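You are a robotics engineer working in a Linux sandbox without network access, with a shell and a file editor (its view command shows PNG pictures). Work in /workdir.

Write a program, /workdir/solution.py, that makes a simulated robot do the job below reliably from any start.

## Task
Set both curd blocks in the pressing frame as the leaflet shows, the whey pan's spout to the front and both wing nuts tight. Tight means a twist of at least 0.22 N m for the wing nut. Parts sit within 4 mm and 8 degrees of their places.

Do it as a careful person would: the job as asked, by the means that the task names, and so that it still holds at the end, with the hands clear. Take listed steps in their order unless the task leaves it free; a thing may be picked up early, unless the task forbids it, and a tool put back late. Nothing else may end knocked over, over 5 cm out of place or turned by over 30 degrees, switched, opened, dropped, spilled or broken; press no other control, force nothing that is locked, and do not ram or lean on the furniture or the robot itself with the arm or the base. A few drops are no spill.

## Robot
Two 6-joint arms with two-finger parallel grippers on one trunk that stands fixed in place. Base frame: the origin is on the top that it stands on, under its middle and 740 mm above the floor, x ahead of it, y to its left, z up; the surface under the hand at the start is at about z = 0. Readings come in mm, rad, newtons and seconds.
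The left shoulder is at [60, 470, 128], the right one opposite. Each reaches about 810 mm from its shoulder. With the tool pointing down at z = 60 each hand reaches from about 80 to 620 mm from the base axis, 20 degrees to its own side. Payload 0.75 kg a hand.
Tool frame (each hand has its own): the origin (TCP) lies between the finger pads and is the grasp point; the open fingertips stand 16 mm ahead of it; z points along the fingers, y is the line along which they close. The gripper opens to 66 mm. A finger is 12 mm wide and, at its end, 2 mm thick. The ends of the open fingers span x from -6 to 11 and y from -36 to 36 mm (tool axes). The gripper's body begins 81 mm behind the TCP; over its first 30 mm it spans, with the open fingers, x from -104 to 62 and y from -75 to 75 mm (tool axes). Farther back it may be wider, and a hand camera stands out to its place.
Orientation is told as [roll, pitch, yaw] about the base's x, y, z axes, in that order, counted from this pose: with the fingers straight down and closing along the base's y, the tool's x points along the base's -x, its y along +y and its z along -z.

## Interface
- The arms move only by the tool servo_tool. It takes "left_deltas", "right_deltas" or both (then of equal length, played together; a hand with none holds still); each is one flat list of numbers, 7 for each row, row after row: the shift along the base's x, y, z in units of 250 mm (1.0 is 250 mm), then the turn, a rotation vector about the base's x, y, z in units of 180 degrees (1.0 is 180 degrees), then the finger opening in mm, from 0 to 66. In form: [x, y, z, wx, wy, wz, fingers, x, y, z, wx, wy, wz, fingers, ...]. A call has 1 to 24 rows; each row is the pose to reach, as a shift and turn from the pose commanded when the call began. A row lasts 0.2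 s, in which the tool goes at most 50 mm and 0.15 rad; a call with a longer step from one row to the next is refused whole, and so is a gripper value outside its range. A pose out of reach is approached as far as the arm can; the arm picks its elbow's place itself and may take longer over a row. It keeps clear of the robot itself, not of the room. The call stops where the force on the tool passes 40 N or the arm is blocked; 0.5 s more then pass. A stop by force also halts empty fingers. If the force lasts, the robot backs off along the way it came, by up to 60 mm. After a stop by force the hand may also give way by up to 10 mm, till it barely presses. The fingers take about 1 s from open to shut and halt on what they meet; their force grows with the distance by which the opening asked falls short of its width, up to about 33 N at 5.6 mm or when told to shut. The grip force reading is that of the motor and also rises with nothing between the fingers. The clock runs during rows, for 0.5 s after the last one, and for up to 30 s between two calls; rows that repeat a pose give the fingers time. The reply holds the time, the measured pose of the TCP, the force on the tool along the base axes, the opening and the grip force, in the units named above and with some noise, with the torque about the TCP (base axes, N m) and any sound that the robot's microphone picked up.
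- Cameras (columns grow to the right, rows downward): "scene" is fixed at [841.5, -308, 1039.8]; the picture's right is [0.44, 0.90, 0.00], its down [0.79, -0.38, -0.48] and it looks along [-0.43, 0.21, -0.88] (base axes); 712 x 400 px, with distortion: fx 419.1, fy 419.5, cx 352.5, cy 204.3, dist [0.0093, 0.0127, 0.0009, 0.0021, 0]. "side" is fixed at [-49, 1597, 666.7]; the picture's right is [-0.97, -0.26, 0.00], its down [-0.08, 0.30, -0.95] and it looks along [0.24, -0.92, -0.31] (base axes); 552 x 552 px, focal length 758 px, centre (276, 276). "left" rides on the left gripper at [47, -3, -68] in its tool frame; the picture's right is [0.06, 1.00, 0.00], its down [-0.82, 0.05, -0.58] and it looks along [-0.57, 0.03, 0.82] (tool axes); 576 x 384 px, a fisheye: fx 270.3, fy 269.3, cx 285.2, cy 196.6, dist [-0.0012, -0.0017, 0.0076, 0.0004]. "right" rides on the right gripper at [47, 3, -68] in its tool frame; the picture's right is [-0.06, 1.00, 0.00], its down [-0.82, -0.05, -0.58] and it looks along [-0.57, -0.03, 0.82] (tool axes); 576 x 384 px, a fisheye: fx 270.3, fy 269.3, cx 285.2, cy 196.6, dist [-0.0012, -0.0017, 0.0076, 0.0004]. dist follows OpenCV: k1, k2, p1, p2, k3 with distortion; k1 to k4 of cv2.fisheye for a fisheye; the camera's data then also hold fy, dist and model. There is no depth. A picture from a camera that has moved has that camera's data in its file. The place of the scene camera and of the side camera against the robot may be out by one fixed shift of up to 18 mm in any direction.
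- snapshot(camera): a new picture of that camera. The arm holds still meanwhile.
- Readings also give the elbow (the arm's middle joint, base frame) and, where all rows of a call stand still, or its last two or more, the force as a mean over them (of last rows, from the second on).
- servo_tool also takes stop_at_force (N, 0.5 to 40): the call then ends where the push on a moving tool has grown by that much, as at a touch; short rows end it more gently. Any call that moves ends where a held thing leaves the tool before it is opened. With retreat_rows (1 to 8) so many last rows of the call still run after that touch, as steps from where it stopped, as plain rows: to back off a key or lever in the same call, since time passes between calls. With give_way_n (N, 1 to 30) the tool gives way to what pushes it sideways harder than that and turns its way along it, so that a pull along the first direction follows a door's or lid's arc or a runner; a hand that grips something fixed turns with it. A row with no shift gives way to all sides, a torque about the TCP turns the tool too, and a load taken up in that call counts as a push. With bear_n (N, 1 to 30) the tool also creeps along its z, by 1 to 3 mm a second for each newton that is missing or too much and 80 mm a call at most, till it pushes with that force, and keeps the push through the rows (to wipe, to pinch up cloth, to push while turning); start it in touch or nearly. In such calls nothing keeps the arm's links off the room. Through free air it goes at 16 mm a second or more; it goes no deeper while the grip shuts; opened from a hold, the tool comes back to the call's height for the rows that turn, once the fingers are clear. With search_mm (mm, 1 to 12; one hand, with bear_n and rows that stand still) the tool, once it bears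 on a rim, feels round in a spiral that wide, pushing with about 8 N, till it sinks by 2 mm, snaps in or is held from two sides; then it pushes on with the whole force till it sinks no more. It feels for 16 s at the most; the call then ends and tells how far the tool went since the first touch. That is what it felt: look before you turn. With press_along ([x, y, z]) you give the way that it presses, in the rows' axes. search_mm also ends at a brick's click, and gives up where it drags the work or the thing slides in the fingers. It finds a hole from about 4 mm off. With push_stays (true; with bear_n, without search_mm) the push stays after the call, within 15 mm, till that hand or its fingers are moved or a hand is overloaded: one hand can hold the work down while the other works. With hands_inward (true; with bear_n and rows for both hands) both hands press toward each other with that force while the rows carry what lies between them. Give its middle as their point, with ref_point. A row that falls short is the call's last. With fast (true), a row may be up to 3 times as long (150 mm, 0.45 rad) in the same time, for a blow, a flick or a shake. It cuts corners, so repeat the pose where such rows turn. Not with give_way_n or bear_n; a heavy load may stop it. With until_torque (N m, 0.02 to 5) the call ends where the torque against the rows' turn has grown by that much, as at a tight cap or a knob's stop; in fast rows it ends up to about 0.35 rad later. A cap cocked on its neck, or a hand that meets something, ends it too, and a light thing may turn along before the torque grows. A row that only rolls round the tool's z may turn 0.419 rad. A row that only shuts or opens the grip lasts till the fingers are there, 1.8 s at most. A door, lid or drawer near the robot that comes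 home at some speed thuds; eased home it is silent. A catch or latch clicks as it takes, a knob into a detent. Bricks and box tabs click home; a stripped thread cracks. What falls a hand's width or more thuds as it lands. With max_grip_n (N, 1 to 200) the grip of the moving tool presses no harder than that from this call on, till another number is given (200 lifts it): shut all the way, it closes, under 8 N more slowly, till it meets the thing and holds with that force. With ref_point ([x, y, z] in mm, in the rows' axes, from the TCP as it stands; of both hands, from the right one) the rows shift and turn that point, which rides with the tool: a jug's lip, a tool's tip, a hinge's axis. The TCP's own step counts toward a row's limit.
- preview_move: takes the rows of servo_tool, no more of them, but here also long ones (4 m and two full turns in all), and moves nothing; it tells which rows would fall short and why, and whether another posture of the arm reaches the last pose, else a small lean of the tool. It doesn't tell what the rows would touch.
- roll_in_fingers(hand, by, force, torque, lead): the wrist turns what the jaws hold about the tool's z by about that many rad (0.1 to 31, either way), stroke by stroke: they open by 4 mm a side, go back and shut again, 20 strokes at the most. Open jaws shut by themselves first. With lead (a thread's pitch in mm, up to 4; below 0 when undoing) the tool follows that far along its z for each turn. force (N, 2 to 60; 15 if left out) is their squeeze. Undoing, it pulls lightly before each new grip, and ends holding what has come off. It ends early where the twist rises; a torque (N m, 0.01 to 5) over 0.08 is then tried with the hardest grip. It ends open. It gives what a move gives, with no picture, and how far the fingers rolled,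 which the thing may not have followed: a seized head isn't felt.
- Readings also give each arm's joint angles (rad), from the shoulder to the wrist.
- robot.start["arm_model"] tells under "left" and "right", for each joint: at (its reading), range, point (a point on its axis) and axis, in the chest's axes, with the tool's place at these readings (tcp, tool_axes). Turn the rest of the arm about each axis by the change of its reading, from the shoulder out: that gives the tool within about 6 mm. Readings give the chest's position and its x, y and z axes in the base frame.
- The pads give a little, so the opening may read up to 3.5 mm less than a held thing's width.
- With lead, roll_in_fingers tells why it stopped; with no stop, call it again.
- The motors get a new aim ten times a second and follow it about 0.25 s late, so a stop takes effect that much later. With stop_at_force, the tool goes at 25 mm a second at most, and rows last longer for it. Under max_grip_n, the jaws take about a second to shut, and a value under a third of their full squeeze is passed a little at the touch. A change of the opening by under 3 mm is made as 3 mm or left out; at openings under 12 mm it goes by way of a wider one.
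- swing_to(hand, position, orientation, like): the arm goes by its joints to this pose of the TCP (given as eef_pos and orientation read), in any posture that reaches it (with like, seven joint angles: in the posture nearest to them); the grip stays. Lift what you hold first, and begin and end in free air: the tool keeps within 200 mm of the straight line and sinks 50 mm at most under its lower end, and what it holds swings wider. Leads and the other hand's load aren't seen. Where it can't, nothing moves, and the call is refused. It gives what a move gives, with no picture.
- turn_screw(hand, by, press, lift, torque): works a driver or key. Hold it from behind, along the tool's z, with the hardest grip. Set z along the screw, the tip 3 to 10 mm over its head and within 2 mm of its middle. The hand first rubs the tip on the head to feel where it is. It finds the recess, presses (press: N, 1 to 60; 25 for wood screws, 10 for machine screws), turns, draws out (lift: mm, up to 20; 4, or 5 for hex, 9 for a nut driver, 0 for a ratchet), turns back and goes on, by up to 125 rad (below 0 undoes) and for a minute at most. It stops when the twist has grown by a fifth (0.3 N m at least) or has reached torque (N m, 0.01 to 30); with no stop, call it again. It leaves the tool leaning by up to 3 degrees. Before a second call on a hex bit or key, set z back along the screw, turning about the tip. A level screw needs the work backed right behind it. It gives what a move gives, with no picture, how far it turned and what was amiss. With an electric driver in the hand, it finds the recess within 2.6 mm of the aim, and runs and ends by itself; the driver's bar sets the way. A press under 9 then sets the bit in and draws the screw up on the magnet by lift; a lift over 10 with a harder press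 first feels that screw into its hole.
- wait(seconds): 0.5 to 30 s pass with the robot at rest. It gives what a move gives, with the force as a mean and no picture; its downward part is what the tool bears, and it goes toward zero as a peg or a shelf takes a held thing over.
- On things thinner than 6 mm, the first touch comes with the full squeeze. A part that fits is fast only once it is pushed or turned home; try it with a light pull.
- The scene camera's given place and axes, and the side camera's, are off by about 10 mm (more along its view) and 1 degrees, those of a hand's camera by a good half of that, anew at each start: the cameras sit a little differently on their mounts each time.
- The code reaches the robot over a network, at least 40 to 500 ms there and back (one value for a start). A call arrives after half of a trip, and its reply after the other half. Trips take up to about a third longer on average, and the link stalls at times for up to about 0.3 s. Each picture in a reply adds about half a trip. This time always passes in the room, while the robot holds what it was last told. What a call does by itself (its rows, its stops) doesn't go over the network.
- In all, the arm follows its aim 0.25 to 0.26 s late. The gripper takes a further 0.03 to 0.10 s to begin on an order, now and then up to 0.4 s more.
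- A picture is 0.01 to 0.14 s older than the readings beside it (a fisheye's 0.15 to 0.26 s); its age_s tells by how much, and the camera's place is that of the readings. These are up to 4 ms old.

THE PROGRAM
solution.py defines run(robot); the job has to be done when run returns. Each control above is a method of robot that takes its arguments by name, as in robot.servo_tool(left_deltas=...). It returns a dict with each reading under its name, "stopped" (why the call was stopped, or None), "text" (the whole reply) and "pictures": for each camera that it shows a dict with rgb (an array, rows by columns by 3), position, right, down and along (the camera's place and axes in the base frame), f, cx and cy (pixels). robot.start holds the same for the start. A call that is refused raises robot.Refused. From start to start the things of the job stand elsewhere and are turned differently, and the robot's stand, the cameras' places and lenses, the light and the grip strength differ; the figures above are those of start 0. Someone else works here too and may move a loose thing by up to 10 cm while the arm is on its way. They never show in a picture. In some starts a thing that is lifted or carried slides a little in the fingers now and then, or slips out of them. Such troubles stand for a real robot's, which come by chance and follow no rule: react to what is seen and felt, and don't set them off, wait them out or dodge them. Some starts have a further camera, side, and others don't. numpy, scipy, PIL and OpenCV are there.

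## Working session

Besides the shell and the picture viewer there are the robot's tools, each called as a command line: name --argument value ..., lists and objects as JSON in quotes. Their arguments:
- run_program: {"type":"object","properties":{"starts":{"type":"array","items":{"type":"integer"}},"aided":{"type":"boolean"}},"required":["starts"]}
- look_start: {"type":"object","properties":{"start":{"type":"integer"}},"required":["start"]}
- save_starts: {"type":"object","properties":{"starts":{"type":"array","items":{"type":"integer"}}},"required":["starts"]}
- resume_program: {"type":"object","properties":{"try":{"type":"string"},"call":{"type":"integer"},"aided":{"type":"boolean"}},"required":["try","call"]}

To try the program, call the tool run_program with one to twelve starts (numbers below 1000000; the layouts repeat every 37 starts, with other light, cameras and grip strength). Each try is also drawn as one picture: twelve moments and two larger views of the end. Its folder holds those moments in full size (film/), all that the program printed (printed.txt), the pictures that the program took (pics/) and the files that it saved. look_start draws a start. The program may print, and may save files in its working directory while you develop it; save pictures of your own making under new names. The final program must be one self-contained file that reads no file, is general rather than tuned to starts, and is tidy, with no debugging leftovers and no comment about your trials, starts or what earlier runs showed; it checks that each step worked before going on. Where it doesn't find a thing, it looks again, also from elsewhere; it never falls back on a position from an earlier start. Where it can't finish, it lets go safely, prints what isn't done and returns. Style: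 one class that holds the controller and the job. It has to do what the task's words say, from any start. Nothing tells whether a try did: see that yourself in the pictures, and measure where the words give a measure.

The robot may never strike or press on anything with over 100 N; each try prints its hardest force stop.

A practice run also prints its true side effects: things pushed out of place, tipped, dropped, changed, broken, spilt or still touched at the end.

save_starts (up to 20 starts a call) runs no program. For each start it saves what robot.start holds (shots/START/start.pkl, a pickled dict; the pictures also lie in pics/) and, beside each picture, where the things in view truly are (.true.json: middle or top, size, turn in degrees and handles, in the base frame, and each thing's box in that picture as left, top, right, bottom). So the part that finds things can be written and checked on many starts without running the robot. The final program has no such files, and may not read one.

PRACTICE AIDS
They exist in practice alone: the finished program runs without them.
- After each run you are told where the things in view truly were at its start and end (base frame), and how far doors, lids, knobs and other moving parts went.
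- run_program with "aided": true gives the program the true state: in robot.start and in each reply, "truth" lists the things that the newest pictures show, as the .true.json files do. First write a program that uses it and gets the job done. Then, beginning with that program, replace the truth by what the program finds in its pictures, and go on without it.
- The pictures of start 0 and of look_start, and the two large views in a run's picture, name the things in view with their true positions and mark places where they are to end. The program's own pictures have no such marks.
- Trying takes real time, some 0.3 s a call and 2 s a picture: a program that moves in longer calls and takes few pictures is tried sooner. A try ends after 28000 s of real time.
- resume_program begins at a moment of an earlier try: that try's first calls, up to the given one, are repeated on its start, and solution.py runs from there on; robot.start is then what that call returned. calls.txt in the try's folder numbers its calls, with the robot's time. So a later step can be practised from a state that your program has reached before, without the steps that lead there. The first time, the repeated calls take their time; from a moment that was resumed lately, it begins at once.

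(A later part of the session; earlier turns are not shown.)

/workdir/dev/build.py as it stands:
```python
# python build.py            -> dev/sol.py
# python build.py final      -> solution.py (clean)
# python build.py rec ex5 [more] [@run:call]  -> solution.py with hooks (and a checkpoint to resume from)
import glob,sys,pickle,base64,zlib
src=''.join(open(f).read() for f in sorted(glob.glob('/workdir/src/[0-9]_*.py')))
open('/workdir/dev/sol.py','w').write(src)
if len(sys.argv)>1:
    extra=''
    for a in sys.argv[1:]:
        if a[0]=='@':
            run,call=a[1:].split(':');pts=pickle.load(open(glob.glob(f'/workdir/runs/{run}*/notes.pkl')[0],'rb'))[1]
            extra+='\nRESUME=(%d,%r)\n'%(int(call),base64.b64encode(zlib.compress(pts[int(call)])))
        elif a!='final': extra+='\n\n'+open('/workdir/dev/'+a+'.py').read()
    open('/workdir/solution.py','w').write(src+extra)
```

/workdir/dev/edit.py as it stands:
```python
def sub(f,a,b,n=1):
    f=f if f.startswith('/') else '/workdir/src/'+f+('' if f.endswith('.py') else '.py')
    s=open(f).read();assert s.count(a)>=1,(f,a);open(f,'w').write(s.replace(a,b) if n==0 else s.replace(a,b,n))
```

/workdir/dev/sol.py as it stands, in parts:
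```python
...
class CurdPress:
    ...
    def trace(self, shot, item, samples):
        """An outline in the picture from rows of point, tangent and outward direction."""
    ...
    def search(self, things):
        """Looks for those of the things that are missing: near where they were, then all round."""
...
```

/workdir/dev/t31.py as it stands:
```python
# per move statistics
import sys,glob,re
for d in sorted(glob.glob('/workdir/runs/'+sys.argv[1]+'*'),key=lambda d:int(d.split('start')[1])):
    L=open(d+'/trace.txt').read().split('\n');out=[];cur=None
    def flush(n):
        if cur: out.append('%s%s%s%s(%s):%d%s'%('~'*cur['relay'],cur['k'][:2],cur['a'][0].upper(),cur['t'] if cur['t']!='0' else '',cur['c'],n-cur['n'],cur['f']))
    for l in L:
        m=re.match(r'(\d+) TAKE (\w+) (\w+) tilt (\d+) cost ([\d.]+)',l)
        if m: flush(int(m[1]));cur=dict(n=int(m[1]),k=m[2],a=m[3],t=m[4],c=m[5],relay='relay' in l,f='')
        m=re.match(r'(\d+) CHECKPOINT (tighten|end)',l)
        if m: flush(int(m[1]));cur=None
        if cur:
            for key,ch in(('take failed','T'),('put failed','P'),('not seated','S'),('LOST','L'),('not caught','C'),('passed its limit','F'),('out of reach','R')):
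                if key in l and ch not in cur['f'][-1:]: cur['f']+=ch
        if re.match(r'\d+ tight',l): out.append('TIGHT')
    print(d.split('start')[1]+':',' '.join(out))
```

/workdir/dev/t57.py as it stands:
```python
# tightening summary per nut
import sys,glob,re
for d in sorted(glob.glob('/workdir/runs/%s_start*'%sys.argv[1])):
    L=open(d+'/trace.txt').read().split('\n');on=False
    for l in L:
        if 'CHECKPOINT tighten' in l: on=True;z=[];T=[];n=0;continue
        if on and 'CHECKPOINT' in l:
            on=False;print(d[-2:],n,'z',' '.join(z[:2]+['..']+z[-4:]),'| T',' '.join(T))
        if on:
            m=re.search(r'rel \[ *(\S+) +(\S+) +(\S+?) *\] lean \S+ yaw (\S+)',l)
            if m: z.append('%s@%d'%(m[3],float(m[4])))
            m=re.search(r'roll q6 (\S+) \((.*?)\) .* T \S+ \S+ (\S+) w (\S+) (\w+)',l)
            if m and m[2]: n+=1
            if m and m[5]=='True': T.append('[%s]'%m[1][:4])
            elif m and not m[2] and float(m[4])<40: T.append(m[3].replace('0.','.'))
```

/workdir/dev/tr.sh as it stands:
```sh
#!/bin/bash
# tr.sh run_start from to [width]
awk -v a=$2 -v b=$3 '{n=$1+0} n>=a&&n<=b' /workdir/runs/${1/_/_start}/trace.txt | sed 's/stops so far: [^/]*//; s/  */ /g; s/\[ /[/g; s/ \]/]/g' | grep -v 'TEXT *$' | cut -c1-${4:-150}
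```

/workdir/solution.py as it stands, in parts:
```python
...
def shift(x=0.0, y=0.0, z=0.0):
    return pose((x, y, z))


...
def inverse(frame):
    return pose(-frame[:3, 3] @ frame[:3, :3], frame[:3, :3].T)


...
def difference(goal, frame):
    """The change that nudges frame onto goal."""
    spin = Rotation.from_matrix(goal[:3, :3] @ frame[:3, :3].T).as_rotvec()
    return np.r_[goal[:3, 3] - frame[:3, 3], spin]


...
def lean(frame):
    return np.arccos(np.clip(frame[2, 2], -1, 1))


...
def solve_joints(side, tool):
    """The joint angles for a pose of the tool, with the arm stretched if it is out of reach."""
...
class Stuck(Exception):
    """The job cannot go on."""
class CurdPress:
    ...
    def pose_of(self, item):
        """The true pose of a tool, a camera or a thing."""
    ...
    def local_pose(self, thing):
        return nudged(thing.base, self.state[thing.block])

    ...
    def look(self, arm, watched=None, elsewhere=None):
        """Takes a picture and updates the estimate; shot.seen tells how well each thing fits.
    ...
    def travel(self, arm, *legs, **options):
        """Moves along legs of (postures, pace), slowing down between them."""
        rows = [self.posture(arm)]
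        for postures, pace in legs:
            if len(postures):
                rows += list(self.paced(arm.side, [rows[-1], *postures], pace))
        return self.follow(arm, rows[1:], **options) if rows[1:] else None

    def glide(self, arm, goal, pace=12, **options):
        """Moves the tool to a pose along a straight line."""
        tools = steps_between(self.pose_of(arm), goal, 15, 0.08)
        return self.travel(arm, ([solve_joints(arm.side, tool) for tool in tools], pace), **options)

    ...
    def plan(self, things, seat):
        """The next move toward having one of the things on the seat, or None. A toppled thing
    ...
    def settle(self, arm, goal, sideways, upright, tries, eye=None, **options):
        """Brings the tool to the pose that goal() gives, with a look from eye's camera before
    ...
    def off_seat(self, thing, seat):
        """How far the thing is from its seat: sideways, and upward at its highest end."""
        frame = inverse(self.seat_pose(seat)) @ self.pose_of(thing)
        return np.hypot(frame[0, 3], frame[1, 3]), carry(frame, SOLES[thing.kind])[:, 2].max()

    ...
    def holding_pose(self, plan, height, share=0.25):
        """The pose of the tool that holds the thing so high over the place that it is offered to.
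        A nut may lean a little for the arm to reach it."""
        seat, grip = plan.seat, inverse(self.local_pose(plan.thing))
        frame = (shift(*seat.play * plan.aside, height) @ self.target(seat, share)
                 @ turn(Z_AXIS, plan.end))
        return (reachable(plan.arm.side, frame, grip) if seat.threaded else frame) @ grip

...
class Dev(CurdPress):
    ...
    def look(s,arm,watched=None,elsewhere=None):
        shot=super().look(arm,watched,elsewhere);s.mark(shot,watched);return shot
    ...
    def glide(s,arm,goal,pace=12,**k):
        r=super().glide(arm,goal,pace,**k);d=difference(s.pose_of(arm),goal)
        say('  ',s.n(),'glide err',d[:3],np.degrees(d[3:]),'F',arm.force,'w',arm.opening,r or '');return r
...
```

```bash
cd /workdir/dev; export OPENBLAS_NUM_THREADS=1; python t31.py 035; python t57.py 035
```

```text
40: paL8(1.3):27 guL(0.1):22 moR32(1.0):4T moR32(1.1):28 moR32(1.7):28 ~cuR(0.0):20 cuL(1.0):24 cuR32(2.7):25 foL(0.4):24 foR8(1.3):34 spL8(0.6):25 spR16(0.8):37 paL(0.2):26 paL16(0.7):32 baL8(0.3):29 nuR(1.4):27 TIGHT ~nuR(0.1):21 nuL(0.3):37 TIGHT TIGHT
41: paL8(1.3):15L paL16(1.6):24 guL(0.1):35 moR32(0.8):35 moR32(1.2):37 ~cuR(0.0):20 cuL(1.0):24 cuR16(1.9):23 foL(0.4):23 foR8(1.3):29 spL(0.0):31 spR16(0.9):28 paL(0.1):6T paL(0.1):24 paL16(0.7):24 baL8(0.4):55 nuR(1.0):29 TIGHT ~nuR(0.0):20 nuL(0.2):38 TIGHT TIGHT
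43: paL16(2.4):43 guR8(0.6):34 moR16(0.3):27 moR8(0.1):26 cuR16(1.6):21 cuR(1.0):4T cuR8(1.5):20 foR16(0.7):27 foR(0.4):33 spR16(0.4):20 spR24(0.8):38 paL16(0.4):21 paL32(1.3):28 baL32(1.2):44 nuR(0.1):16L nuR(0.2):29 TIGHT ~nuR8(0.3):19 nuL(0.7):41 TIGHT TIGHT
44: paL16(2.1):34 guL24(1.1):39 moR16(0.3):24 moR8(0.1):27 cuR16(1.6):20 cuR(1.0):20 foR16(0.7):21 foR(0.4):21 spR16(0.4):29 spR(0.1):26 paL16(0.5):26 paL32(1.3):39 baL32(2.9):71 nuR(0.1):30 TIGHT ~nuR(0.1):22 nuL(0.5):27 TIGHT TIGHT
45: paL8(1.2):23 guL(0.1):30 moL24(0.8):13T moL16(1.1):28 moR32(1.2):30 ~cuR(0.0):7T ~cuR(0.0):21 cuL(1.0):22 cuR16(2.2):27 foL16(0.9):26 foR32(1.3):29 spL8(0.3):23 spR16(0.7):25 paL(0.2):27 paL16(0.7):24 baL8(0.3):49 nuR(1.1):26 TIGHT ~nuR(0.1):23 nuL(0.2):35 TIGHT TIGHT
46: paR16(1.5):25 guL24(1.3):33 moR8(0.1):22 moR8(0.1):30 cuR(1.0):21 cuR(1.0):20 foR(0.4):20 foR(0.4):23 spR(0.1):21 spR(0.1):22 paL16(0.4):21 paL32(2.0):34 baL24(1.2):50 nuR(0.3):28 TIGHT nuR(2.3):26 TIGHT TIGHT
48: paL8(1.3):25 guL(0.1):21 moR16(0.3):23 moL16(0.3):23 cuR16(1.8):25 cuR(1.0):20 foR16(0.9):21 foR16(0.8):25 spR16(0.6):5T spR16(0.7):22 spR(0.3):22 paL(0.1):27 paR16(0.6):26 baL8(0.6):36 nuR(0.1):26 TIGHT nuL(0.8):30 TIGHT TIGHT
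84: paL16(1.8):6T paL16(2.4):27 guL24(1.0):24 moR16(0.3):24 moR8(0.1):23 cuR16(1.6):21 cuR(1.0):20 foR16(0.7):20 foR16(1.6):21 spR16(0.4):23 spR16(0.5):23 paL16(0.5):23 paL32(1.2):28 baL24(1.5):41 nuR(0.1):30 TIGHT ~nuR8(0.6):21 nuL(0.4):34 TIGHT TIGHT
105: ~foR(0.0):20 ~moR8(0.1):22 ~paL(0.1):20 paR16(1.7):26 ~guL(0.1):25 guR(0.2):24 moR8(0.1):27 moR8(0.2):27 cuR8(1.3):22 cuR(1.0):20 foR8(0.6):20 foR(0.4):10T foR8(0.7):5T ~paL16(0.5):22 foR32(1.9):23 spR8(0.2):23 spR(0.1):21 paR8(0.3):24 paL40(1.8):52 baL40(2.0):48 nuR(0.3):30 TIGHT ~nuR16(1.8):21 nuL(3.0):30 TIGHT TIGHT
106: paL16(2.1):28 guL24(1.2):28 moR8(0.2):37 moR8(0.3):25 cuR16(1.6):24 cuR(1.0):29 foR16(0.7):27 foR(0.4):28 spR16(0.3):24 spR(0.1):21 paL16(0.5):27 paL32(1.3):36 baL32(1.5):132 nuR(0.1):30 TIGHT ~nuR24(1.7):22 nuL(0.5):29 TIGHT TIGHT
108: ~paL(0.1):22 paR8(1.6):34 ~guL(0.0):23 guR(0.2):33 moR8(0.1):28 moR8(0.3):22 cuR8(1.3):24 cuR(1.0):21 foR8(0.6):22 foR(0.4):20 spR8(0.2):23 spR(0.1):33 paL24(0.9):32 paL40(2.0):27 baL40(2.0):71 nuR(0.1):28 TIGHT ~nuR(0.3):21 nuL(3.6):70 TIGHT TIGHT
110: ~foR(0.0):20 ~moR8(0.2):22 paR16(1.7):28 ~guL(0.0):23 guR(0.1):24 moR8(0.1):29 moR8(0.1):26 cuR8(1.2):24 cuR(1.0):21 foR8(0.6):23 foR(0.4):22 spR8(0.2):23 spR(0.1):20 paL24(0.9):24 paL40(1.9):77 baL40(2.1):133P baR(0.1):131P baR8(0.4):43 nuR(0.1):27 TIGHT ~nuR(0.0):19 nuL(3.7):42 TIGHT TIGHT
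05 11 z -0.4@27 -1.5@52 .. -7.8@50 -8.6@52 -9.5@50 -10.@-76 | T [1.36] .01 .05 .41 .52 -.01
05 1 z -9.8@-76 -9.9@-83 .. -9.8@-76 -9.9@-83 | T [1.45] .01 .10 .38 .45 .50 .00
06 11 z -0.5@33 -1.3@53 .. -7.4@59 -8.3@55 -9.1@56 -9.9@56 | T [2.26] .21 .28 .36 .49 .50 [2.23]
06 1 z -9.8@56 -9.9@48 .. -9.8@56 -9.9@48 | T [-0.7] -.02 -.02 .13 .33 .48 .54 .01
08 11 z -0.7@26 -1.7@52 .. -7.9@51 -8.7@51 -9.5@51 -10.1@-79 | T [1.42] -.01 .11 .36 .51 .01
08 1 z -9.8@-79 -10.@-88 .. -9.8@-79 -10.@-88 | T [1.53] .07 .17 .44 .47 .48 .60 -.01
10 11 z -0.9@19 -1.8@44 .. -7.5@42 -8.2@48 -9.1@46 -9.7@-79 | T [1.28] -.03 .09 .41 .48 .52 -.04
10 1 z -9.5@-79 -9.6@-87 .. -9.5@-79 -9.6@-87 | T [1.38] .01 .12 .43 .45 .54 -.01
40 11 z -0.6@-10 -1.4@58 .. -7.7@62 -8.5@58 -9.4@61 -10.1@69 | T [2.09] .06 .37 .44 .56 -.02
40 1 z -9.9@69 -10.@62 .. -9.9@69 -10.@62 | T [-0.9] .04 .06 .21 .51 .00
41 11 z -0.8@35 -1.9@57 .. -8.1@58 -8.9@59 -9.7@60 -10.1@-65 | T [1.34] .05 .18 .37 .42 .51 -.02
41 1 z -9.9@-66 -10.1@-81 .. -9.9@-66 -10.1@-81 | T [1.44] .01 .01 .02 .06 .00 .06 .62 -.02
43 11 z -0.8@29 -1.8@55 .. -7.6@53 -8.4@55 -9.2@51 -9.8@-75 | T [1.36] -.01 .08 .21 .48 .58 .01
43 1 z -9.7@-75 -9.8@-81 .. -9.7@-75 -9.8@-81 | T [1.49] .17 .40 .44 .51 -.04
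44 11 z -0.7@29 -1.6@51 .. -7.8@56 -8.5@58 -9.4@56 -9.9@-73 | T [1.36] .01 .09 .27 .47 .57 .00
44 1 z -9.8@-73 -10.@-81 .. -9.8@-73 -10.@-81 | T [1.45] .01 .17 .39 .44 .48 .62 .01
45 11 z -0.7@36 -1.6@60 .. -7.9@63 -8.8@63 -9.5@62 -10.1@-66 | T [1.33] .03 .22 .44 .45 .53 -.02
45 1 z -10.@-66 -10.1@-72 .. -10.@-66 -10.1@-72 | T [1.47] .19 .40 .39 .52 -.03
46 11 z -0.7@32 -1.7@56 .. -7.7@56 -8.5@57 -9.3@56 -9.8@-66 | T [1.27] .03 .16 .43 .51 .00
46 1 z -9.5@-65 -9.8@-73 .. -9.5@-65 -9.8@-73 | T [1.37] -.01 .00 .33 .46 .52 .01
48 11 z -0.7@33 -1.7@55 .. -7.8@60 -8.6@59 -9.4@57 -10.@-63 | T [1.27] .06 .16 .44 .51 .02
48 1 z -9.8@-63 -9.8@-71 .. -9.8@-63 -9.8@-71 | T [1.37] .05 .08 .24 .37 .45 .52 .02
84 11 z -0.8@28 -1.8@50 .. -7.7@53 -8.5@53 -9.3@53 -9.9@-73 | T [1.35] .01 .05 .24 .51 [1.28]
84 1 z -9.6@-73 -9.8@-81 .. -9.6@-73 -9.8@-81 | T [1.43] -.01 .24 .38 .44 .51 -.02
```

```bash
cd /workdir/runs; for k in 110 105 41; do echo == $k; grep -v "^  " 035_start$k/trace.txt | grep -v "CHECKPOINT\|PUT\|torque grew" | cut -c1-170; done | head -120
```

```text
== 110
28 frame [376.9 -87.2] 0
28 TAKE follower right tilt 0 cost 0.0 relay lean 0 to 0 [261.4 -45.8   0. ]
48 TAKE mould right tilt 8 cost 0.2 relay lean 0 to 0 [467.6 -74.3   0. ]
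70 TAKE pan right tilt 16 cost 1.7  lean 0 to 0 [197.3 131.4   0. ]
98 TAKE guide left tilt 0 cost 0.0 relay lean 0 to 0 [330.2 168.3  -0.1]
121 TAKE guide right tilt 0 cost 0.1  lean 0 to 0 [199.9   0.6   0. ]
145 TAKE mould right tilt 8 cost 0.1  lean 0 to 0 [ 300.4 -562.6    0. ]
174 TAKE mould right tilt 8 cost 0.1  lean 0 to 0 [ 108.7 -210.     0.2]
200 TAKE curd right tilt 8 cost 1.2  lean 0 to 0 [ 516.8 -242.     0. ]
224 TAKE curd right tilt 0 cost 1.0  lean 0 to 0 [ 513.1 -412.1    0. ]
245 TAKE follower right tilt 8 cost 0.6  lean 0 to 0 [ 139.8 -118.6    0.1]
268 TAKE follower right tilt 0 cost 0.4  lean 0 to 0 [ 266.2 -245.2    0.1]
290 TAKE spring right tilt 8 cost 0.2  lean 0 to 0 [ 303.6 -342.7   -0. ]
313 TAKE spring right tilt 0 cost 0.1  lean 0 to 0 [ 436.2 -264.9   -0.1]
333 TAKE pad left tilt 24 cost 0.9  lean 0 to 0 [303.4 349.3  -0. ]
357 TAKE pad left tilt 40 cost 1.9  lean 0 to 0 [172.1 269.2  -0. ]
434 TAKE bar left tilt 40 cost 2.1  lean 0 to 0 [509.7 199.6   0.1]
552 put failed bar
567 TAKE bar right tilt 0 cost 0.1  lean 0 to 0 [200.4  29.3   0.1]
686 put failed bar
698 TAKE bar right tilt 8 cost 0.4  lean 0 to 0 [199.8  30.1   0.1]
741 TAKE nut right tilt 0 cost 0.1  lean 0 to 0 [ 233.4 -317.7   -0.1]
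865 tight right gap 0.4
868 TAKE nut right tilt 0 cost 0.0 relay lean 0 to 0 [ 200.3 -197.    -0.2]
887 TAKE nut left tilt 0 cost 3.7  lean 0 to 0 [199.7 -60.   -0.3]
1035 tight left gap -0.4
1056 tight right gap 0.0
== 105
28 frame [368.1 -85.3] 0
28 TAKE follower right tilt 0 cost 0.0 relay lean 0 to 0 [ 254.9 -113.7    0. ]
48 TAKE mould right tilt 8 cost 0.1 relay lean 0 to 0 [459.4 -88.7   0.1]
70 TAKE pan left tilt 0 cost 0.1 relay lean 0 to 0 [298.4 208.1   0. ]
90 TAKE pan right tilt 16 cost 1.7  lean 0 to 0 [240.7 139.3  -0.3]
116 TAKE guide left tilt 0 cost 0.1 relay lean 0 to 0 [430.3 144.1  -0.1]
141 TAKE guide right tilt 0 cost 0.2  lean 0 to 0 [199.   61.2  -0.1]
165 TAKE mould right tilt 8 cost 0.1  lean 0 to 0 [169.9 -92.6   0.4]
192 TAKE mould right tilt 8 cost 0.2  lean 0 to 0 [ 584.8 -411.7    0. ]
219 TAKE curd right tilt 8 cost 1.3  lean 0 to 0 [ 376.7 -406.5    0. ]
241 TAKE curd right tilt 0 cost 1.0  lean 0 to 0 [ 467.6 -305.6    0.1]
261 TAKE follower right tilt 8 cost 0.6  lean 0 to 0 [ 163.5 -206.8    0. ]
281 TAKE follower right tilt 0 cost 0.4  lean 0 to 0 [140.1  -0.3  -0.1]
291 take failed follower
291 TAKE follower right tilt 8 cost 0.7  lean 0 to 0 [140.8  -0.9  -0. ]
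294 take failed follower
296 refound follower [140.8  -0.8  -0. ] -> [ 65.9 -61.2  27.5] lean 123
296 TAKE pad left tilt 16 cost 0.5 relay lean 0 to 0 [47.8 82.8 -0. ]
299 refound follower [ 65.8 -61.2  27.5] -> [ 64.2 -47.9  -0. ] lean 0
318 TAKE follower right tilt 32 cost 1.9  lean 0 to 0 [ 62.6 -47.4   0. ]
341 TAKE spring right tilt 8 cost 0.2  lean 0 to 0 [ 281.3 -421.1   -0. ]
364 TAKE spring right tilt 0 cost 0.1  lean 0 to 0 [ 351.8 -508.3   -0. ]
385 TAKE pad right tilt 8 cost 0.3  lean 0 to 0 [199.8   0.2  -0.5]
409 TAKE pad left tilt 40 cost 1.8  lean 0 to 0 [404.4 292.5  -0. ]
461 TAKE bar left tilt 40 cost 2.0  lean 0 to 0 [533.1 188.1   0.1]
509 TAKE nut right tilt 0 cost 0.3  lean 0 to 0 [ 331.5 -323.1   -0. ]
634 tight right gap 0.0
637 TAKE nut right tilt 16 cost 1.8 relay lean 0 to 0 [ 179.6 -423.6   -0.1]
658 TAKE nut left tilt 0 cost 3.0  lean 0 to 0 [200.8  -1.7  -0.4]
793 tight left gap -0.0
811 tight right gap -0.3
== 41
28 frame [375.1  57.6] -1
28 TAKE pan left tilt 8 cost 1.3  lean 0 to 0 [265.6 311.3   0. ]
37 TEXT stopped in row 8 (left hand): the held thing left the tool; the commanded pose is now the measured one
37 LOST pan [267.9 309.5  32.6]
43 refound pan [250.9 308.    0. ] -> [269.5 310.1   0. ] lean 0
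43 TAKE pan left tilt 16 cost 1.6  lean 0 to 0 [269.5 310.1   0. ]
67 TAKE guide left tilt 0 cost 0.1  lean 0 to 0 [446.4 274.9  -0. ]
102 TAKE mould right tilt 32 cost 0.8  lean 0 to 0 [ 685.4 -301.3    0. ]
137 TAKE mould right tilt 32 cost 1.2  lean 0 to 0 [ 200.6 -388.6    0. ]
174 TAKE curd right tilt 0 cost 0.0 relay lean 0 to 0 [ 423.8 -225.7    0. ]
194 TAKE curd left tilt 0 cost 1.0  lean 0 to 0 [199.9 -30.7  -0. ]
218 TAKE curd right tilt 16 cost 1.9  lean 0 to 0 [ 332.4 -166.6    0. ]
241 TAKE follower left tilt 0 cost 0.4  lean 0 to 0 [255.1 135.3   0.2]
264 TAKE follower right tilt 8 cost 1.3  lean 0 to 0 [ 368.4 -381.7    0. ]
293 TAKE spring left tilt 0 cost 0.0  lean 0 to 0 [227.2  27.3  -0.1]
324 TAKE spring right tilt 16 cost 0.9  lean 0 to 0 [ 575.6 -249.7   -0.1]
352 TAKE pad left tilt 0 cost 0.1  lean 0 to 0 [269.9 526.    0. ]
358 refound pad [269.1 525.2   0. ] -> [266.3 426.6  -0. ] lean 0
358 take failed pad
358 TAKE pad left tilt 0 cost 0.1  lean 0 to 0 [365.1 408.5  -0. ]
382 TAKE pad left tilt 16 cost 0.7  lean 0 to 0 [266.4 426.8  -0. ]
406 TAKE bar left tilt 8 cost 0.4  lean 0 to 0 [588.  422.2   0. ]
461 TAKE nut right tilt 0 cost 1.0  lean 0 to 0 [ 224.2 -209.9   -0.1]
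593 tight right gap -0.2
596 TAKE nut right tilt 0 cost 0.0 relay lean 0 to 0 [ 212.6 -124.8   -0.2]
616 TAKE nut left tilt 0 cost 0.2  lean 0 to 0 [199.7  -1.3  -0.1]
747 tight left gap -0.0
767 tight right gap -0.4
```

```bash
cd /workdir/dev; ./tr.sh 035_110 434 567 150 | cut -d'|' -f1
```

```text
 434 look l pad sup 0.99 rel [0.5 -1.5 -0.1] lean 0.5 yaw 0.0 
434 CHECKPOINT bar
434 TAKE bar left tilt 40 cost 2.1 lean 0 to 0 [509.7 199.6 0.1]
 437 look l bar sup 1.00 rel [134.5 287.4 -136.3] lean 0.2 yaw 1.1 
 439 look l bar sup 1.00 rel [134.7 287.4 -136.3] lean 0.2 yaw 1.1 
 440 glide err [0.7 0.7 1.3] [0.3 -0.1 -0.1] F [1.4 -0.7 2.5] w 51.7 
 441 glide err [0.2 0.6 0.6] [0.3 -0.1 -0.2] F [-0.3 0.3 1.8] w 51.7 
 442 fingers 0 -> 35.3 F [-1.2 2.9 5.]
 443 glide err [0. 0.5 0.3] [0.2 0.2 -0.1] F [-0.3 -1.1 -5.5] w 35.3 
 444 look l bar sup 1.00 rel [135. 288.1 -106.4] lean 0.4 yaw 0.8 inhand [-1.7 0. 0.1] [0.2 -0.4 -0.] 
444 PUT [-24.3 18.9 -5.2 6.]
 446 look l bar sup 1.00 rel [-1.7 2.5 90.] lean 0.5 yaw -0.1 inhand [-1.5 0. 0.] [0.2 -0.4 -0.1] 
 450 look r bar sup 0.96 rel [0.6 1.4 45.2] lean 0.1 yaw -0.2 inhand [-1.2 -0. 0.2] [0.3 -0.4 -0.] 
 451 glide err [0.7 0.6 0.5] [-0.1 -0.3 -0.1] F [3.9 -5.6 -0.1] w 35.3 
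 452 look r bar sup 0.84 rel [0.5 0.6 35.7] lean 0.2 yaw -0.1 inhand [-1.1 -0. 0.3] [0.3 -0.4 -0.] 
 453 glide err [0.5 0.4 -2.7] [0.4 -0.1 -0.1] F [-6.2 7.9 -2.7] w 35.3 
 454 look r bar sup 0.84 rel [0.4 0.5 31.8] lean 0.4 yaw -0.1 inhand [-1. -0. 0.4] [0.2 -0.4 -0.] 
 455 glide err [1.6 -0.6 0.9] [-0.1 -0.2 0.1] F [1.8 -3. -3.6] w 35.3 
 456 look r bar sup 0.85 rel [1.6 -0.5 35.3] lean 0.2 yaw 0.1 inhand [-0.8 -0. 0.4] [0.2 -0.4 -0.1] 
 457 glide err [1.1 -0.2 0.6] [-0.2 -0.4 -0.] F [6. -8. -1.2] w 35.3 
 458 look r bar sup 0.86 rel [1.2 -0.2 35.1] lean 0.4 yaw -0.0 inhand [-0.7 -0. 0.5] [0.2 -0.5 -0.1] 
 459 glide err [0.2 0.9 0.7] [0.1 -0.1 -0.1] F [-1.1 2. -4.] w 35.3 
 460 look r bar sup 0.79 rel [0.3 0.8 35.2] lean 0.1 yaw -0.1 inhand [-0.7 -0. 0.5] [0.2 -0.5 -0.1] 
 461 glide err [-0.3 0.6 0.2] [0.1 0. -0.] F [-2.1 4.4 -1.8] w 35.3 
 462 look r bar sup 0.83 rel [-0.4 0.7 34.6] lean 0.2 yaw -0.1 inhand [-0.7 -0.1 0.5] [0.2 -0.5 -0.1] 
 463 glide err [-0.3 0.2 -2.1] [0.3 0. 0.] F [-4.6 6.2 -2.2] w 35.3 
 464 look r bar sup 0.84 rel [-0.3 0.2 32.4] lean 0.3 yaw 0.0 inhand [-0.7 -0. 0.5] [0.2 -0.5 -0.1] 
 465 glide err [0.3 0.7 -3.1] [0.3 -0. -0.1] F [4.1 -5.3 0.4] w 35.3 
 466 look r bar sup 0.82 rel [0.1 0.7 21.3] lean 0.3 yaw -0.1 inhand [-0.7 -0.1 0.4] [0.2 -0.5 -0.1] 
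 467 glide err [-0. 0.1 0.7] [-0. -0.1 -0.1] F [0.8 -0.9 -4.4] w 35.3 
 468 look r bar sup 0.81 rel [0. 0.1 24.2] lean 0.2 yaw -0.1 inhand [-0.7 -0.1 0.4] [0.1 -0.5 -0.1] 
 469 glide err [0.3 -0.2 6.2] [-0.6 -0.2 -0.2] F [-0.3 3.7 12.5] w 35.3 
 470 look r bar sup 0.81 rel [-0.1 -0. 19.] lean 0.6 yaw -0.4 inhand [-0.7 -0. 0.5] [0.2 -0.4 -0.2] 
 471 glide err [-0.1 0.1 6.1] [-0.5 -0.3 -0.4] F [-2.3 6.7 9.9] w 35.3 
 472 look r bar sup 0.79 rel [-0.2 0. 19.2] lean 0.6 yaw -0.5 inhand [-0.8 -0. 0.5] [0.2 -0.4 -0.2] 
 473 glide err [-0.5 0.1 -3.1] [0.2 -0.1 -0.3] F [-4. 5.7 -2.4] w 35.3 
 474 look r bar sup 0.80 rel [-0.5 0.2 20.4] lean 0.3 yaw -0.3 inhand [-0.9 -0. 0.4] [0.2 -0.4 -0.3] 
 475 glide err [-0.4 0.5 -1.5] [0.2 0.2 -0.2] F [-2.5 2.1 -4.2] w 35.3 
 476 look r bar sup 0.84 rel [-0.6 0.4 21.5] lean 0.3 yaw -0.2 inhand [-0.9 -0. 0.4] [0.2 -0.4 -0.2] 
 477 glide err [-0.7 0.1 -0.9] [0.1 -0.2 -0.2] F [5.9 -7.4 -0.9] w 35.3 
 478 look r bar sup 0.84 rel [-0.7 0.2 22.2] lean 0.3 yaw -0.2 inhand [-0.9 -0. 0.4] [0.2 -0.4 -0.3] 
 479 glide err [-0.5 0.9 -1.9] [0.2 0.3 -0.3] F [-5.3 5. -0.8] w 35.3 
 480 look r bar sup 0.80 rel [-0.6 0.9 21.3] lean 0.3 yaw -0.4 inhand [-1. -0. 0.4] [0.2 -0.4 -0.3] 
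 481 glide err [-0.7 -0.4 -1.1] [0.2 -0.4 -0.3] F [-1.1 1.1 -2.6] w 35.3 
 482 look r bar sup 0.80 rel [-0.6 -0.3 21.8] lean 0.4 yaw -0.3 inhand [-1. -0. 0.4] [0.2 -0.4 -0.3] 
 483 glide err [-1. -0.2 -0.7] [0.2 -0.3 -0.2] F [0.6 -1.5 -3.8] w 35.3 
 484 look r bar sup 0.83 rel [-1. -0.1 22.2] lean 0.4 yaw -0.2 inhand [-1. -0. 0.4] [0.2 -0.4 -0.3] 
 485 glide err [-0.6 -0. 2.5] [0.2 -0.1 -0.1] F [1.6 -1.7 0.] w 35.3 
 486 look r bar sup 0.78 rel [-0.6 -0. 25.4] lean 0.2 yaw -0.1 inhand [-1. -0. 0.4] [0.2 -0.4 -0.3] 
 487 glide err [-0.7 -0.1 6.4] [-0.6 -0.2 -0.2] F [-1.3 4.2 13.] w 35.3 
 488 look r bar sup 0.77 rel [-0.9 -0.1 19.4] lean 0.6 yaw -0.4 inhand [-1. -0. 0.4] [0.2 -0.4 -0.3] 
 489 glide err [-1. 0.1 6.3] [-0.8 -0.5 -0.3] F [0.4 2.5 14.] w 35.3 
 490 look r bar sup 0.77 rel [-1.1 0.1 19.4] lean 0.9 yaw -0.5 inhand [-1.1 0. 0.5] [0.2 -0.4 -0.4] 
 491 glide err [-1.5 1.2 -2.6] [0.1 -0.2 -0.5] F [-6.5 7.7 -2.3] w 35.3 
 492 look r bar sup 0.76 rel [-1. 1.4 20.9] lean 0.4 yaw -0.7 inhand [-1.2 0. 0.5] [0.2 -0.4 -0.5] 
 493 glide err [-1.7 1. -2.3] [0.2 -0.1 -0.6] F [-5.1 6.6 -1.4] w 35.3 
 494 look r bar sup 0.77 rel [-1. 1. 20.9] lean 0.3 yaw -0.7 inhand [-1.3 0.1 0.5] [0.2 -0.4 -0.5] 
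 495 glide err [-1.5 0.4 -2.] [0.4 -0.3 -0.7] F [-3. 3.4 0.6] w 35.3 
 496 look r bar sup 0.77 rel [-0.8 0.3 21.] lean 0.4 yaw -0.7 inhand [-1.4 0.1 0.5] [0.2 -0.4 -0.5] 
 497 glide err [-1.4 -0.1 -1.8] [0.2 -0.3 -0.7] F [-3.1 3.2 -3.3] w 35.3 
 498 look r bar sup 0.79 rel [-0.6 -0. 21.2] lean 0.4 yaw -0.8 inhand [-1.4 0.1 0.5] [0.2 -0.4 -0.5] 
 499 glide err [-1.1 -0. -0.8] [0.2 -0.3 -0.7] F [-2.5 1.8 -6.4] w 35.3 
 500 look r bar sup 0.80 rel [-0.4 0. 22.2] lean 0.4 yaw -0.7 inhand [-1.4 0.1 0.5] [0.2 -0.4 -0.5] 
 501 glide err [-1.5 0.4 0.6] [0.1 -0.5 -0.6] F [6. -9.1 -0.1] w 35.3 
 502 look r bar sup 0.88 rel [-0.7 0.4 23.6] lean 0.5 yaw -0.6 inhand [-1.4 0.1 0.5] [0.2 -0.4 -0.5] 
 503 glide err [-1.8 0.2 0.4] [-0.1 -0.1 -0.6] F [-3.2 1.9 -0.2] w 35.3 
 504 look r bar sup 0.85 rel [-1. 0.1 23.5] lean 0.1 yaw -0.6 inhand [-1.4 0.1 0.5] [0.2 -0.4 -0.5] 
 505 glide err [-1.4 -0.2 6.6] [-0.7 -0.2 -0.5] F [-0.7 4.1 12.3] w 35.3 
 506 look r bar sup 0.79 rel [-0.8 -0.2 19.5] lean 0.6 yaw -0.7 inhand [-1.5 0.1 0.5] [0.3 -0.3 -0.5] 
 507 glide err [-1.6 -0.1 6.3] [-0.7 -0.4 -0.7] F [-2.1 7.4 13.4] w 35.3 
 508 look r bar sup 0.79 rel [-0.8 -0.1 19.4] lean 0.8 yaw -0.8 inhand [-1.5 0.1 0.5] [0.3 -0.3 -0.6] 
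 509 glide err [-0.2 -0.1 -2.3] [0.4 -0.1 -0.4] F [-5.3 8.9 -0.6] w 35.3 
 510 look r bar sup 0.79 rel [-1.2 -0. 21.2] lean 0.4 yaw -0.4 inhand [-1.6 0.1 0.5] [0.3 -0.3 -0.6] 
 511 glide err [-0.5 0.3 -1.4] [0.1 -0.2 -0.2] F [6.8 -9.7 -0.4] w 35.3 
 512 look r bar sup 0.86 rel [-1. 0. 21.8] lean 0.1 yaw -0.1 inhand [-1.6 0.1 0.5] [0.3 -0.4 -0.5] 
 513 glide err [0.1 -0.2 2.7] [-0.4 -0.6 -0.3] F [-1.4 3.8 6.8] w 35.3 
 514 look r bar sup 0.77 rel [0.1 -0.5 15.7] lean 2.2 yaw 0.0 inhand [-1.7 0.7 0.3] [0.1 -2.1 -0.3] 
 515 glide err [0.3 -0. 2.4] [-0.3 -0.4 0.2] F [-5.4 6.8 -0.4] w 35.3 
 516 look r bar sup 0.81 rel [-0.8 -0.8 15.7] lean 2.4 yaw 0.3 inhand [-2.3 0.3 0.] [0.1 -4. -0.2] 
 517 glide err [-1.3 0. -3.7] [0.3 0. 0.] F [-5.4 4.7 -3.6] w 35.3 
 518 look r bar sup 0.80 rel [-1.6 1.3 19.7] lean 0.3 yaw -0.4 inhand [-2.1 -0.1 0.3] [0.1 -4.2 -0.7] 
 519 glide err [-1.4 0.3 -3.3] [0.5 0.1 -0.5] F [-6.7 6.6 -3.8] w 35.3 
 520 look r bar sup 0.83 rel [-1.9 1.4 19.8] lean 0.3 yaw -0.9 inhand [-2. -0.5 0.5] [0.3 -4.4 -1.] 
 521 glide err [-0.6 -1.2 1.4] [-0.1 -0.4 -0.7] F [3.8 -5.1 -2.2] w 35.3 
 522 look r bar sup 0.79 rel [-0.6 -0.3 24.4] lean 0.5 yaw -0.7 inhand [-1.9 -0.5 0.6] [0.3 -4.4 -1.] 
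 523 glide err [-0.8 -0.8 1.5] [-0.1 -0.4 -0.5] F [6.4 -10.1 0.3] w 35.3 
 524 look r bar sup 0.79 rel [-0.8 0. 24.5] lean 0.5 yaw -0.5 inhand [-1.9 -0.5 0.6] [0.3 -4.4 -1.] 
 525 glide err [-1.1 0.4 -0.4] [0.1 -0.2 -0.3] F [1. -0.6 -1.7] w 35.3 
 526 look r bar sup 0.85 rel [-1.1 1.2 22.5] lean 0.1 yaw -0.3 inhand [-1.9 -0.5 0.5] [0.3 -4.4 -1.] 
 527 glide err [-1.4 -0.1 -0.9] [0. -0.1 -0.3] F [-0.9 1.2 0.4] w 35.3 
 528 look r bar sup 0.83 rel [-1.4 0.7 22.1] lean 0.0 yaw -0.3 inhand [-1.9 -0.5 0.5] [0.3 -4.4 -1.] 
 529 glide err [-1.2 -0.2 -2.5] [0. -0.2 -0.3] F [-5.3 4.6 -1.4] w 35.3 
 530 look r bar sup 0.81 rel [-1.1 0.6 20.5] lean 0.2 yaw -0.3 inhand [-1.9 -0.5 0.5] [0.3 -4.4 -0.9] 
 531 glide err [-0.6 -0.4 3.] [-0.4 -0.1 -0.6] F [0.9 3.3 12.1] w 35.3 
 532 look r bar sup 0.77 rel [-0.4 -0.8 16.1] lean 2.1 yaw -0.0 inhand [-2.7 -0.2 -0.1] [0.3 -6. -0.2] 
 533 glide err [-0.6 -0.2 2.1] [-0.6 -0.4 0.] F [-4.8 5.3 -1.5] w 35.3 
 534 look r bar sup 0.79 rel [-0.5 0.8 15.2] lean 2.8 yaw 0.2 inhand [-2.5 -0.2 0.] [-0.1 -8.1 -0.3] 
 535 glide err [0. 0.3 -2.7] [0.2 -0.2 -0.] F [-7.9 10. -4.6] w 35.3 
 536 look r bar sup 0.83 rel [-0.2 -0.5 20.9] lean 0.0 yaw -0.2 inhand [-2.4 -0.5 0.1] [0.1 -8.2 -0.4] 
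 537 glide err [-0.2 0.1 -2.4] [0.1 -0.1 -0.1] F [-7. 8.6 -3.3] w 35.3 
 538 look r bar sup 0.85 rel [-0.1 -0.7 20.5] lean 0.1 yaw -0.1 inhand [-2.4 -0.5 0.] [0.1 -8.2 -0.4] 
 539 glide err [0.1 -0. -2.4] [0.3 0.1 -0.2] F [-8.6 10.4 -2.5] w 35.3 
 540 look r bar sup 0.83 rel [-0.2 -0.6 20.6] lean 0.3 yaw -0.3 inhand [-2.3 -0.7 0.1] [0.2 -8.3 -0.5] 
 541 glide err [-0.1 0.2 -1.9] [0.4 -0.2 -0.3] F [2.1 -3.4 -2.6] w 35.3 
 542 look r bar sup 0.80 rel [-0.2 -0.6 21.1] lean 0.4 yaw -0.3 inhand [-2.4 -0.7 0.1] [0.2 -8.3 -0.5] 
 543 glide err [-0.4 0.3 -0.] [0.1 -0.2 -0.2] F [1.4 -3.1 -3.1] w 35.3 
 544 look r bar sup 0.84 rel [-0.3 -0.3 22.9] lean 0.3 yaw -0.4 inhand [-2.3 -0.8 0.2] [0.2 -8.4 -0.6] 
 545 glide err [-0.3 0.3 -2.2] [0.3 0.1 -0.4] F [-8.3 11.4 -2.9] w 35.3 
 546 look r bar sup 0.81 rel [-0.5 -0.4 20.9] lean 0.3 yaw -0.5 inhand [-2.3 -0.9 0.2] [0.3 -8.4 -0.7] 
 547 glide err [-0.6 0.6 1.2] [0.1 -0.2 -0.4] F [2.5 -3.6 -3.] w 35.3 
 548 look r bar sup 0.83 rel [-0.5 -0.1 24.1] lean 0.3 yaw -0.5 inhand [-2.2 -0.9 0.2] [0.3 -8.4 -0.7] 
 549 glide err [-0.9 0.5 7.3] [-0.6 -0.6 -0.3] F [5.2 -7.7 0.5] w 35.3 
 550 look r bar sup 0.81 rel [-0.7 -0.4 20.3] lean 0.9 yaw -0.3 inhand [-2.2 -0.8 0.2] [0.3 -8.4 -0.7] 
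 551 glide err [-0.8 0.4 6.7] [-0.5 -0.5 -0.3] F [-8. 11.5 2.5] w 35.3 
 552 look r bar sup 0.78 rel [-0.8 -0.5 19.8] lean 0.7 yaw -0.4 inhand [-2.2 -0.8 0.2] [0.4 -8.4 -0.8] 
552 put failed bar
553 PUT [-23.8 21.4 -6. 6.2]
 556 look l bar sup 1.00 rel [1.8 -5.9 165.8] lean 18.5 yaw -2.7 inhand [-1.7 -0. -0.1] [0.1 -7.6 -0.5] 
 558 look l bar sup 1.00 rel [0.2 -0.9 12.9] lean 0.4 yaw -0.2 inhand [-1.7 -0. -0.2] [0.1 -7.7 -0.4] 
 559 glide err [0.4 -1. -2.5] [-0.3 0.1 -0.1] F [-1. 1.9 0.5] w 35.3 
 560 look l bar sup 1.00 rel [0.3 -1. 1.9] lean 0.3 yaw -0.1 inhand [-1.7 -0. -0.2] [0.1 -7.7 -0.3] 
 561 glide err [0.2 -0.9 -1.2] [-0.2 -0. 0.] F [0.8 -1.1 -4.1] w 35.3 
 562 look l bar sup 1.00 rel [0.2 -0.8 2.8] lean 0.2 yaw 0.0 inhand [-1.6 -0. -0.2] [0.1 -7.7 -0.3] 
 563 glide err [-0.3 -0.7 0.] [-0.5 -0.1 0.1] F [3.6 -11.3 9.6] w 35.3 
 564 look l bar sup 1.00 rel [-0.3 -0.9 -0.1] lean 0.5 yaw 0.1 inhand [-1.6 -0.1 -0.2] [0.1 -7.8 -0.3] 
 565 fingers 51 -> 51.3 F [-0.9 5.8 0.7]
 566 glide err [-0.2 -0.1 -0.6] [0. 0. 0.] F [0.2 -1. -3.8] w 51.3 
 567 look l bar sup 1.00 rel [0.4 -0.7 0.] lean 0.1 yaw -0.0 
567 TAKE bar right tilt 0 cost 0.1 lean 0 to 0 [200.4 29.3 0.1]
```

```bash
cd /workdir/dev; cat > t65.py <<'E'
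# the offers of the bar: pose before each lowering and after it
import sys,re,glob
for run in sys.argv[1:]:
  for d in sorted(glob.glob(f'/workdir/runs/{run}*')):
    L=open(d+'/trace.txt').read().split('\n');on=False;prev=None;print('==',d[-12:])
    for i,l in enumerate(L):
        if 'TAKE' in l: on='TAKE bar' in l and 'relay' not in l
        if not on: continue
        if not l.startswith('  ') and 'PUT' not in l and 'CHECK' not in l: print(l[:70]);continue
        m=re.search(r'(\d+) look (\w) bar sup ([\d.]+) rel \[\s*(\S+)\s+(\S+)\s+(\S+?)\s*\] lean (\S+) yaw (\S+)',l)
        if m:
            x,y,z,le,ya=map(float,m.groups()[3:]);f=re.search(r'F \[(.*?)\]',L[i-1]);fz=float(f[1].split()[2]) if f else 0
            if prev and prev[2]>19.9 and z<19.9 and abs(x)<4: print('  %s %s from (%.1f %.1f yaw %.1f) ends x %.1f %.1f -> z %.1f lean %.1f Fz %.0f'%(m[1],m[2],prev[0],prev[1],prev[4],prev[0]-prev[4]*1.885,prev[0]+prev[4]*1.885,z,le,fz))
            prev=(x,y,z,le,ya)
E
python t65.py 035
```

```text
== 035_start105
461 TAKE bar left tilt 40 cost 2.0  lean 0 to 0 [533.1 188.1   0.1]
  501 r from (-0.3 -0.6 yaw -0.3) ends x 0.3 -0.9 -> z 18.8 lean 0.9 Fz 2
== 035_start106
363 TAKE bar left tilt 32 cost 1.5  lean 0 to 0 [599.5 326.2   0. ]
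  397 r from (0.2 0.3 yaw 0.0) ends x 0.2 0.2 -> z 18.8 lean 0.3 Fz 12
  415 r from (0.5 0.6 yaw -0.1) ends x 0.7 0.3 -> z 18.8 lean 0.4 Fz 12
  433 r from (1.5 0.8 yaw -0.2) ends x 1.9 1.1 -> z 18.9 lean 0.5 Fz 6
  451 r from (0.4 1.3 yaw 0.2) ends x 0.0 0.8 -> z 18.7 lean 0.4 Fz 8
  469 r from (0.5 0.9 yaw 0.2) ends x 0.1 0.9 -> z 13.4 lean 2.3 Fz 2
  487 r from (1.4 -0.0 yaw 0.2) ends x 1.0 1.8 -> z 16.1 lean 1.8 Fz 6
== 035_start108
392 TAKE bar left tilt 40 cost 2.0  lean 0 to 0 [537.8 143.6   0.1]
  440 r from (-0.8 1.1 yaw -0.2) ends x -0.4 -1.2 -> z 16.6 lean 1.5 Fz 3
  458 r from (0.0 -0.4 yaw -0.3) ends x 0.6 -0.6 -> z 10.5 lean 0.1 Fz 1
== 035_start110
434 TAKE bar left tilt 40 cost 2.1  lean 0 to 0 [509.7 199.6   0.1]
  470 r from (0.0 0.1 yaw -0.1) ends x 0.2 -0.2 -> z 19.0 lean 0.6 Fz 12
  488 r from (-0.6 -0.0 yaw -0.1) ends x -0.4 -0.8 -> z 19.4 lean 0.6 Fz 13
  506 r from (-1.0 0.1 yaw -0.6) ends x 0.1 -2.1 -> z 19.5 lean 0.6 Fz 12
  514 r from (-1.0 0.0 yaw -0.1) ends x -0.8 -1.2 -> z 15.7 lean 2.2 Fz 7
  532 r from (-1.1 0.6 yaw -0.3) ends x -0.5 -1.7 -> z 16.1 lean 2.1 Fz 12
  552 r from (-0.7 -0.4 yaw -0.3) ends x -0.1 -1.3 -> z 19.8 lean 0.7 Fz 2
552 put failed bar
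  558 l from (1.8 -5.9 yaw -2.7) ends x 6.9 -3.3 -> z 12.9 lean 0.4 Fz 0
567 TAKE bar right tilt 0 cost 0.1  lean 0 to 0 [200.4  29.3   0.1]
  594 l from (0.3 -0.3 yaw 0.0) ends x 0.3 0.3 -> z 19.7 lean 0.6 Fz 9
  630 l from (-0.2 0.3 yaw 0.3) ends x -0.8 0.4 -> z 13.3 lean 3.6 Fz 3
  648 l from (1.3 -0.2 yaw -0.8) ends x 2.8 -0.2 -> z 16.7 lean 0.9 Fz -0
  666 l from (0.7 -0.0 yaw -0.6) ends x 1.8 -0.4 -> z 17.8 lean 0.4 Fz 3
  684 l from (0.7 -0.2 yaw -0.6) ends x 1.8 -0.4 -> z 17.1 lean 0.9 Fz 0
686 put failed bar
  691 r from (-1.8 -1.0 yaw 0.5) ends x -2.7 -0.9 -> z 12.8 lean 0.2 Fz 0
698 TAKE bar right tilt 8 cost 0.4  lean 0 to 0 [199.8  30.1   0.1]
  735 l from (-0.1 0.0 yaw 0.0) ends x -0.1 -0.1 -> z 12.5 lean 0.0 Fz 3
== /035_start40
384 TAKE bar left tilt 8 cost 0.3  lean 0 to 0 [531.9 244.5   0.1]
  409 r from (-0.1 -0.4 yaw 0.1) ends x -0.3 0.1 -> z 12.8 lean 0.1 Fz 2
== /035_start41
406 TAKE bar left tilt 8 cost 0.4  lean 0 to 0 [588.  422.2   0. ]
  453 r from (0.0 -1.1 yaw -0.0) ends x 0.0 0.0 -> z 18.1 lean 0.4 Fz 0
== /035_start43
370 TAKE bar left tilt 32 cost 1.2  lean 0 to 0 [369.7 434.8   0. ]
  409 r from (0.4 1.1 yaw 0.1) ends x 0.2 0.6 -> z 11.5 lean 0.2 Fz -2
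== /035_start44
354 TAKE bar left tilt 32 cost 2.9  lean 0 to 0 [471.1  21.8   0.1]
  401 r from (0.3 0.2 yaw 0.1) ends x 0.1 0.5 -> z 17.7 lean 2.0 Fz 2
  419 r from (-0.1 0.4 yaw -0.0) ends x -0.1 -0.1 -> z 13.6 lean 0.3 Fz 1
== /035_start45
383 TAKE bar left tilt 8 cost 0.3  lean 0 to 0 [539.5 339.2  -0.1]
  428 r from (0.7 0.1 yaw -0.1) ends x 0.9 0.5 -> z 10.2 lean 0.1 Fz 2
== /035_start46
320 TAKE bar left tilt 24 cost 1.2  lean 0 to 0 [407.1 137.7   0.1]
  364 r from (0.3 -0.1 yaw 0.0) ends x 0.3 0.3 -> z 16.2 lean 0.4 Fz 1
== /035_start48
313 TAKE bar left tilt 8 cost 0.6  lean 0 to 0 [460.4 279.2   0. ]
  343 r from (0.2 -0.3 yaw -0.1) ends x 0.4 0.0 -> z 15.1 lean 0.2 Fz 2
== /035_start84
311 TAKE bar left tilt 24 cost 1.5  lean 0 to 0 [533.3 250.6  -0. ]
  346 r from (-0.0 0.3 yaw 0.2) ends x -0.4 0.4 -> z 13.3 lean 0.1 Fz 2
```

```bash
cd /workdir/dev; export OPENBLAS_NUM_THREADS=1; cat > e1.py <<'E'
from edit import sub
sub('6_skills',"""    def pass_rim(self, plan, rim, eye):""",'''    def jiggle(self, arm, tool, reach=3.0):
        """Moves the tool to and fro across a pose, in one direction after another."""
        spots = [shift(reach * np.cos(angle), reach * np.sin(angle)) @ tool
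                 for angle in np.arange(7) * 6 * np.pi / 7]
        legs = [([solve_joints(arm.side, spot)], 2.5) for spot in spots + [tool]]
        self.travel(arm, *legs, hold=2, touching=True)

    def pass_rim(self, plan, rim, eye):''')
E
python e1.py
cat > ex14.py <<'E'
class Dev(Dev):
    def pass_rim(s,plan,rim,eye):
        if plan.thing.kind!='bar' or rim>20: return super().pass_rim(plan,rim,eye)
        arm,thing,seat=plan.arm,plan.thing,plan.seat
        for k in range(12):
            a=k*2.4;plan.aside=1.6*np.array([np.cos(a),np.sin(a)]);reach=(2,3,4.5)[k%3]
            s.glide(arm,s.holding_pose(plan,rim+4.5),6,hold=2,touching=True)
            s.settle(arm,lambda:s.holding_pose(plan,rim+4),0.7,2.5,2,eye,touching=True)
            s.glide(arm,s.holding_pose(plan,rim-6),4,hold=2,touching=True);s.look(eye,thing)
            z0=s.off_seat(thing,seat)[1];plan.aside=np.zeros(2);txt='%d reach %.1f: %.1f'%(k,reach,z0)
            if z0>rim-2.5:
                s.jiggle(arm,s.holding_pose(plan,rim-6),reach);s.look(eye,thing)
                txt+=' -> %.1f lean %.1f inhand %s'%(s.off_seat(thing,seat)[1],np.degrees(lean(s.pose_of(thing))),-np.degrees(difference(s.local_pose(thing),inverse(arm.grip.tool))[3:]))
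            print(txt)
        raise Stuck('test')
    def stand_back(s,arm): pass
E
python build.py rec ex5 ex14 @035_start110:434; tail -c 300 ../solution.py | head -c 10; grep -n "^RESUME" ../solution.py | cut -c1-40
```

```text
olT0C2p+PN2096:RESUME=None
2129:RESUME=(434,b'eJzsfXlATO0Xf6KEKFvIk
```

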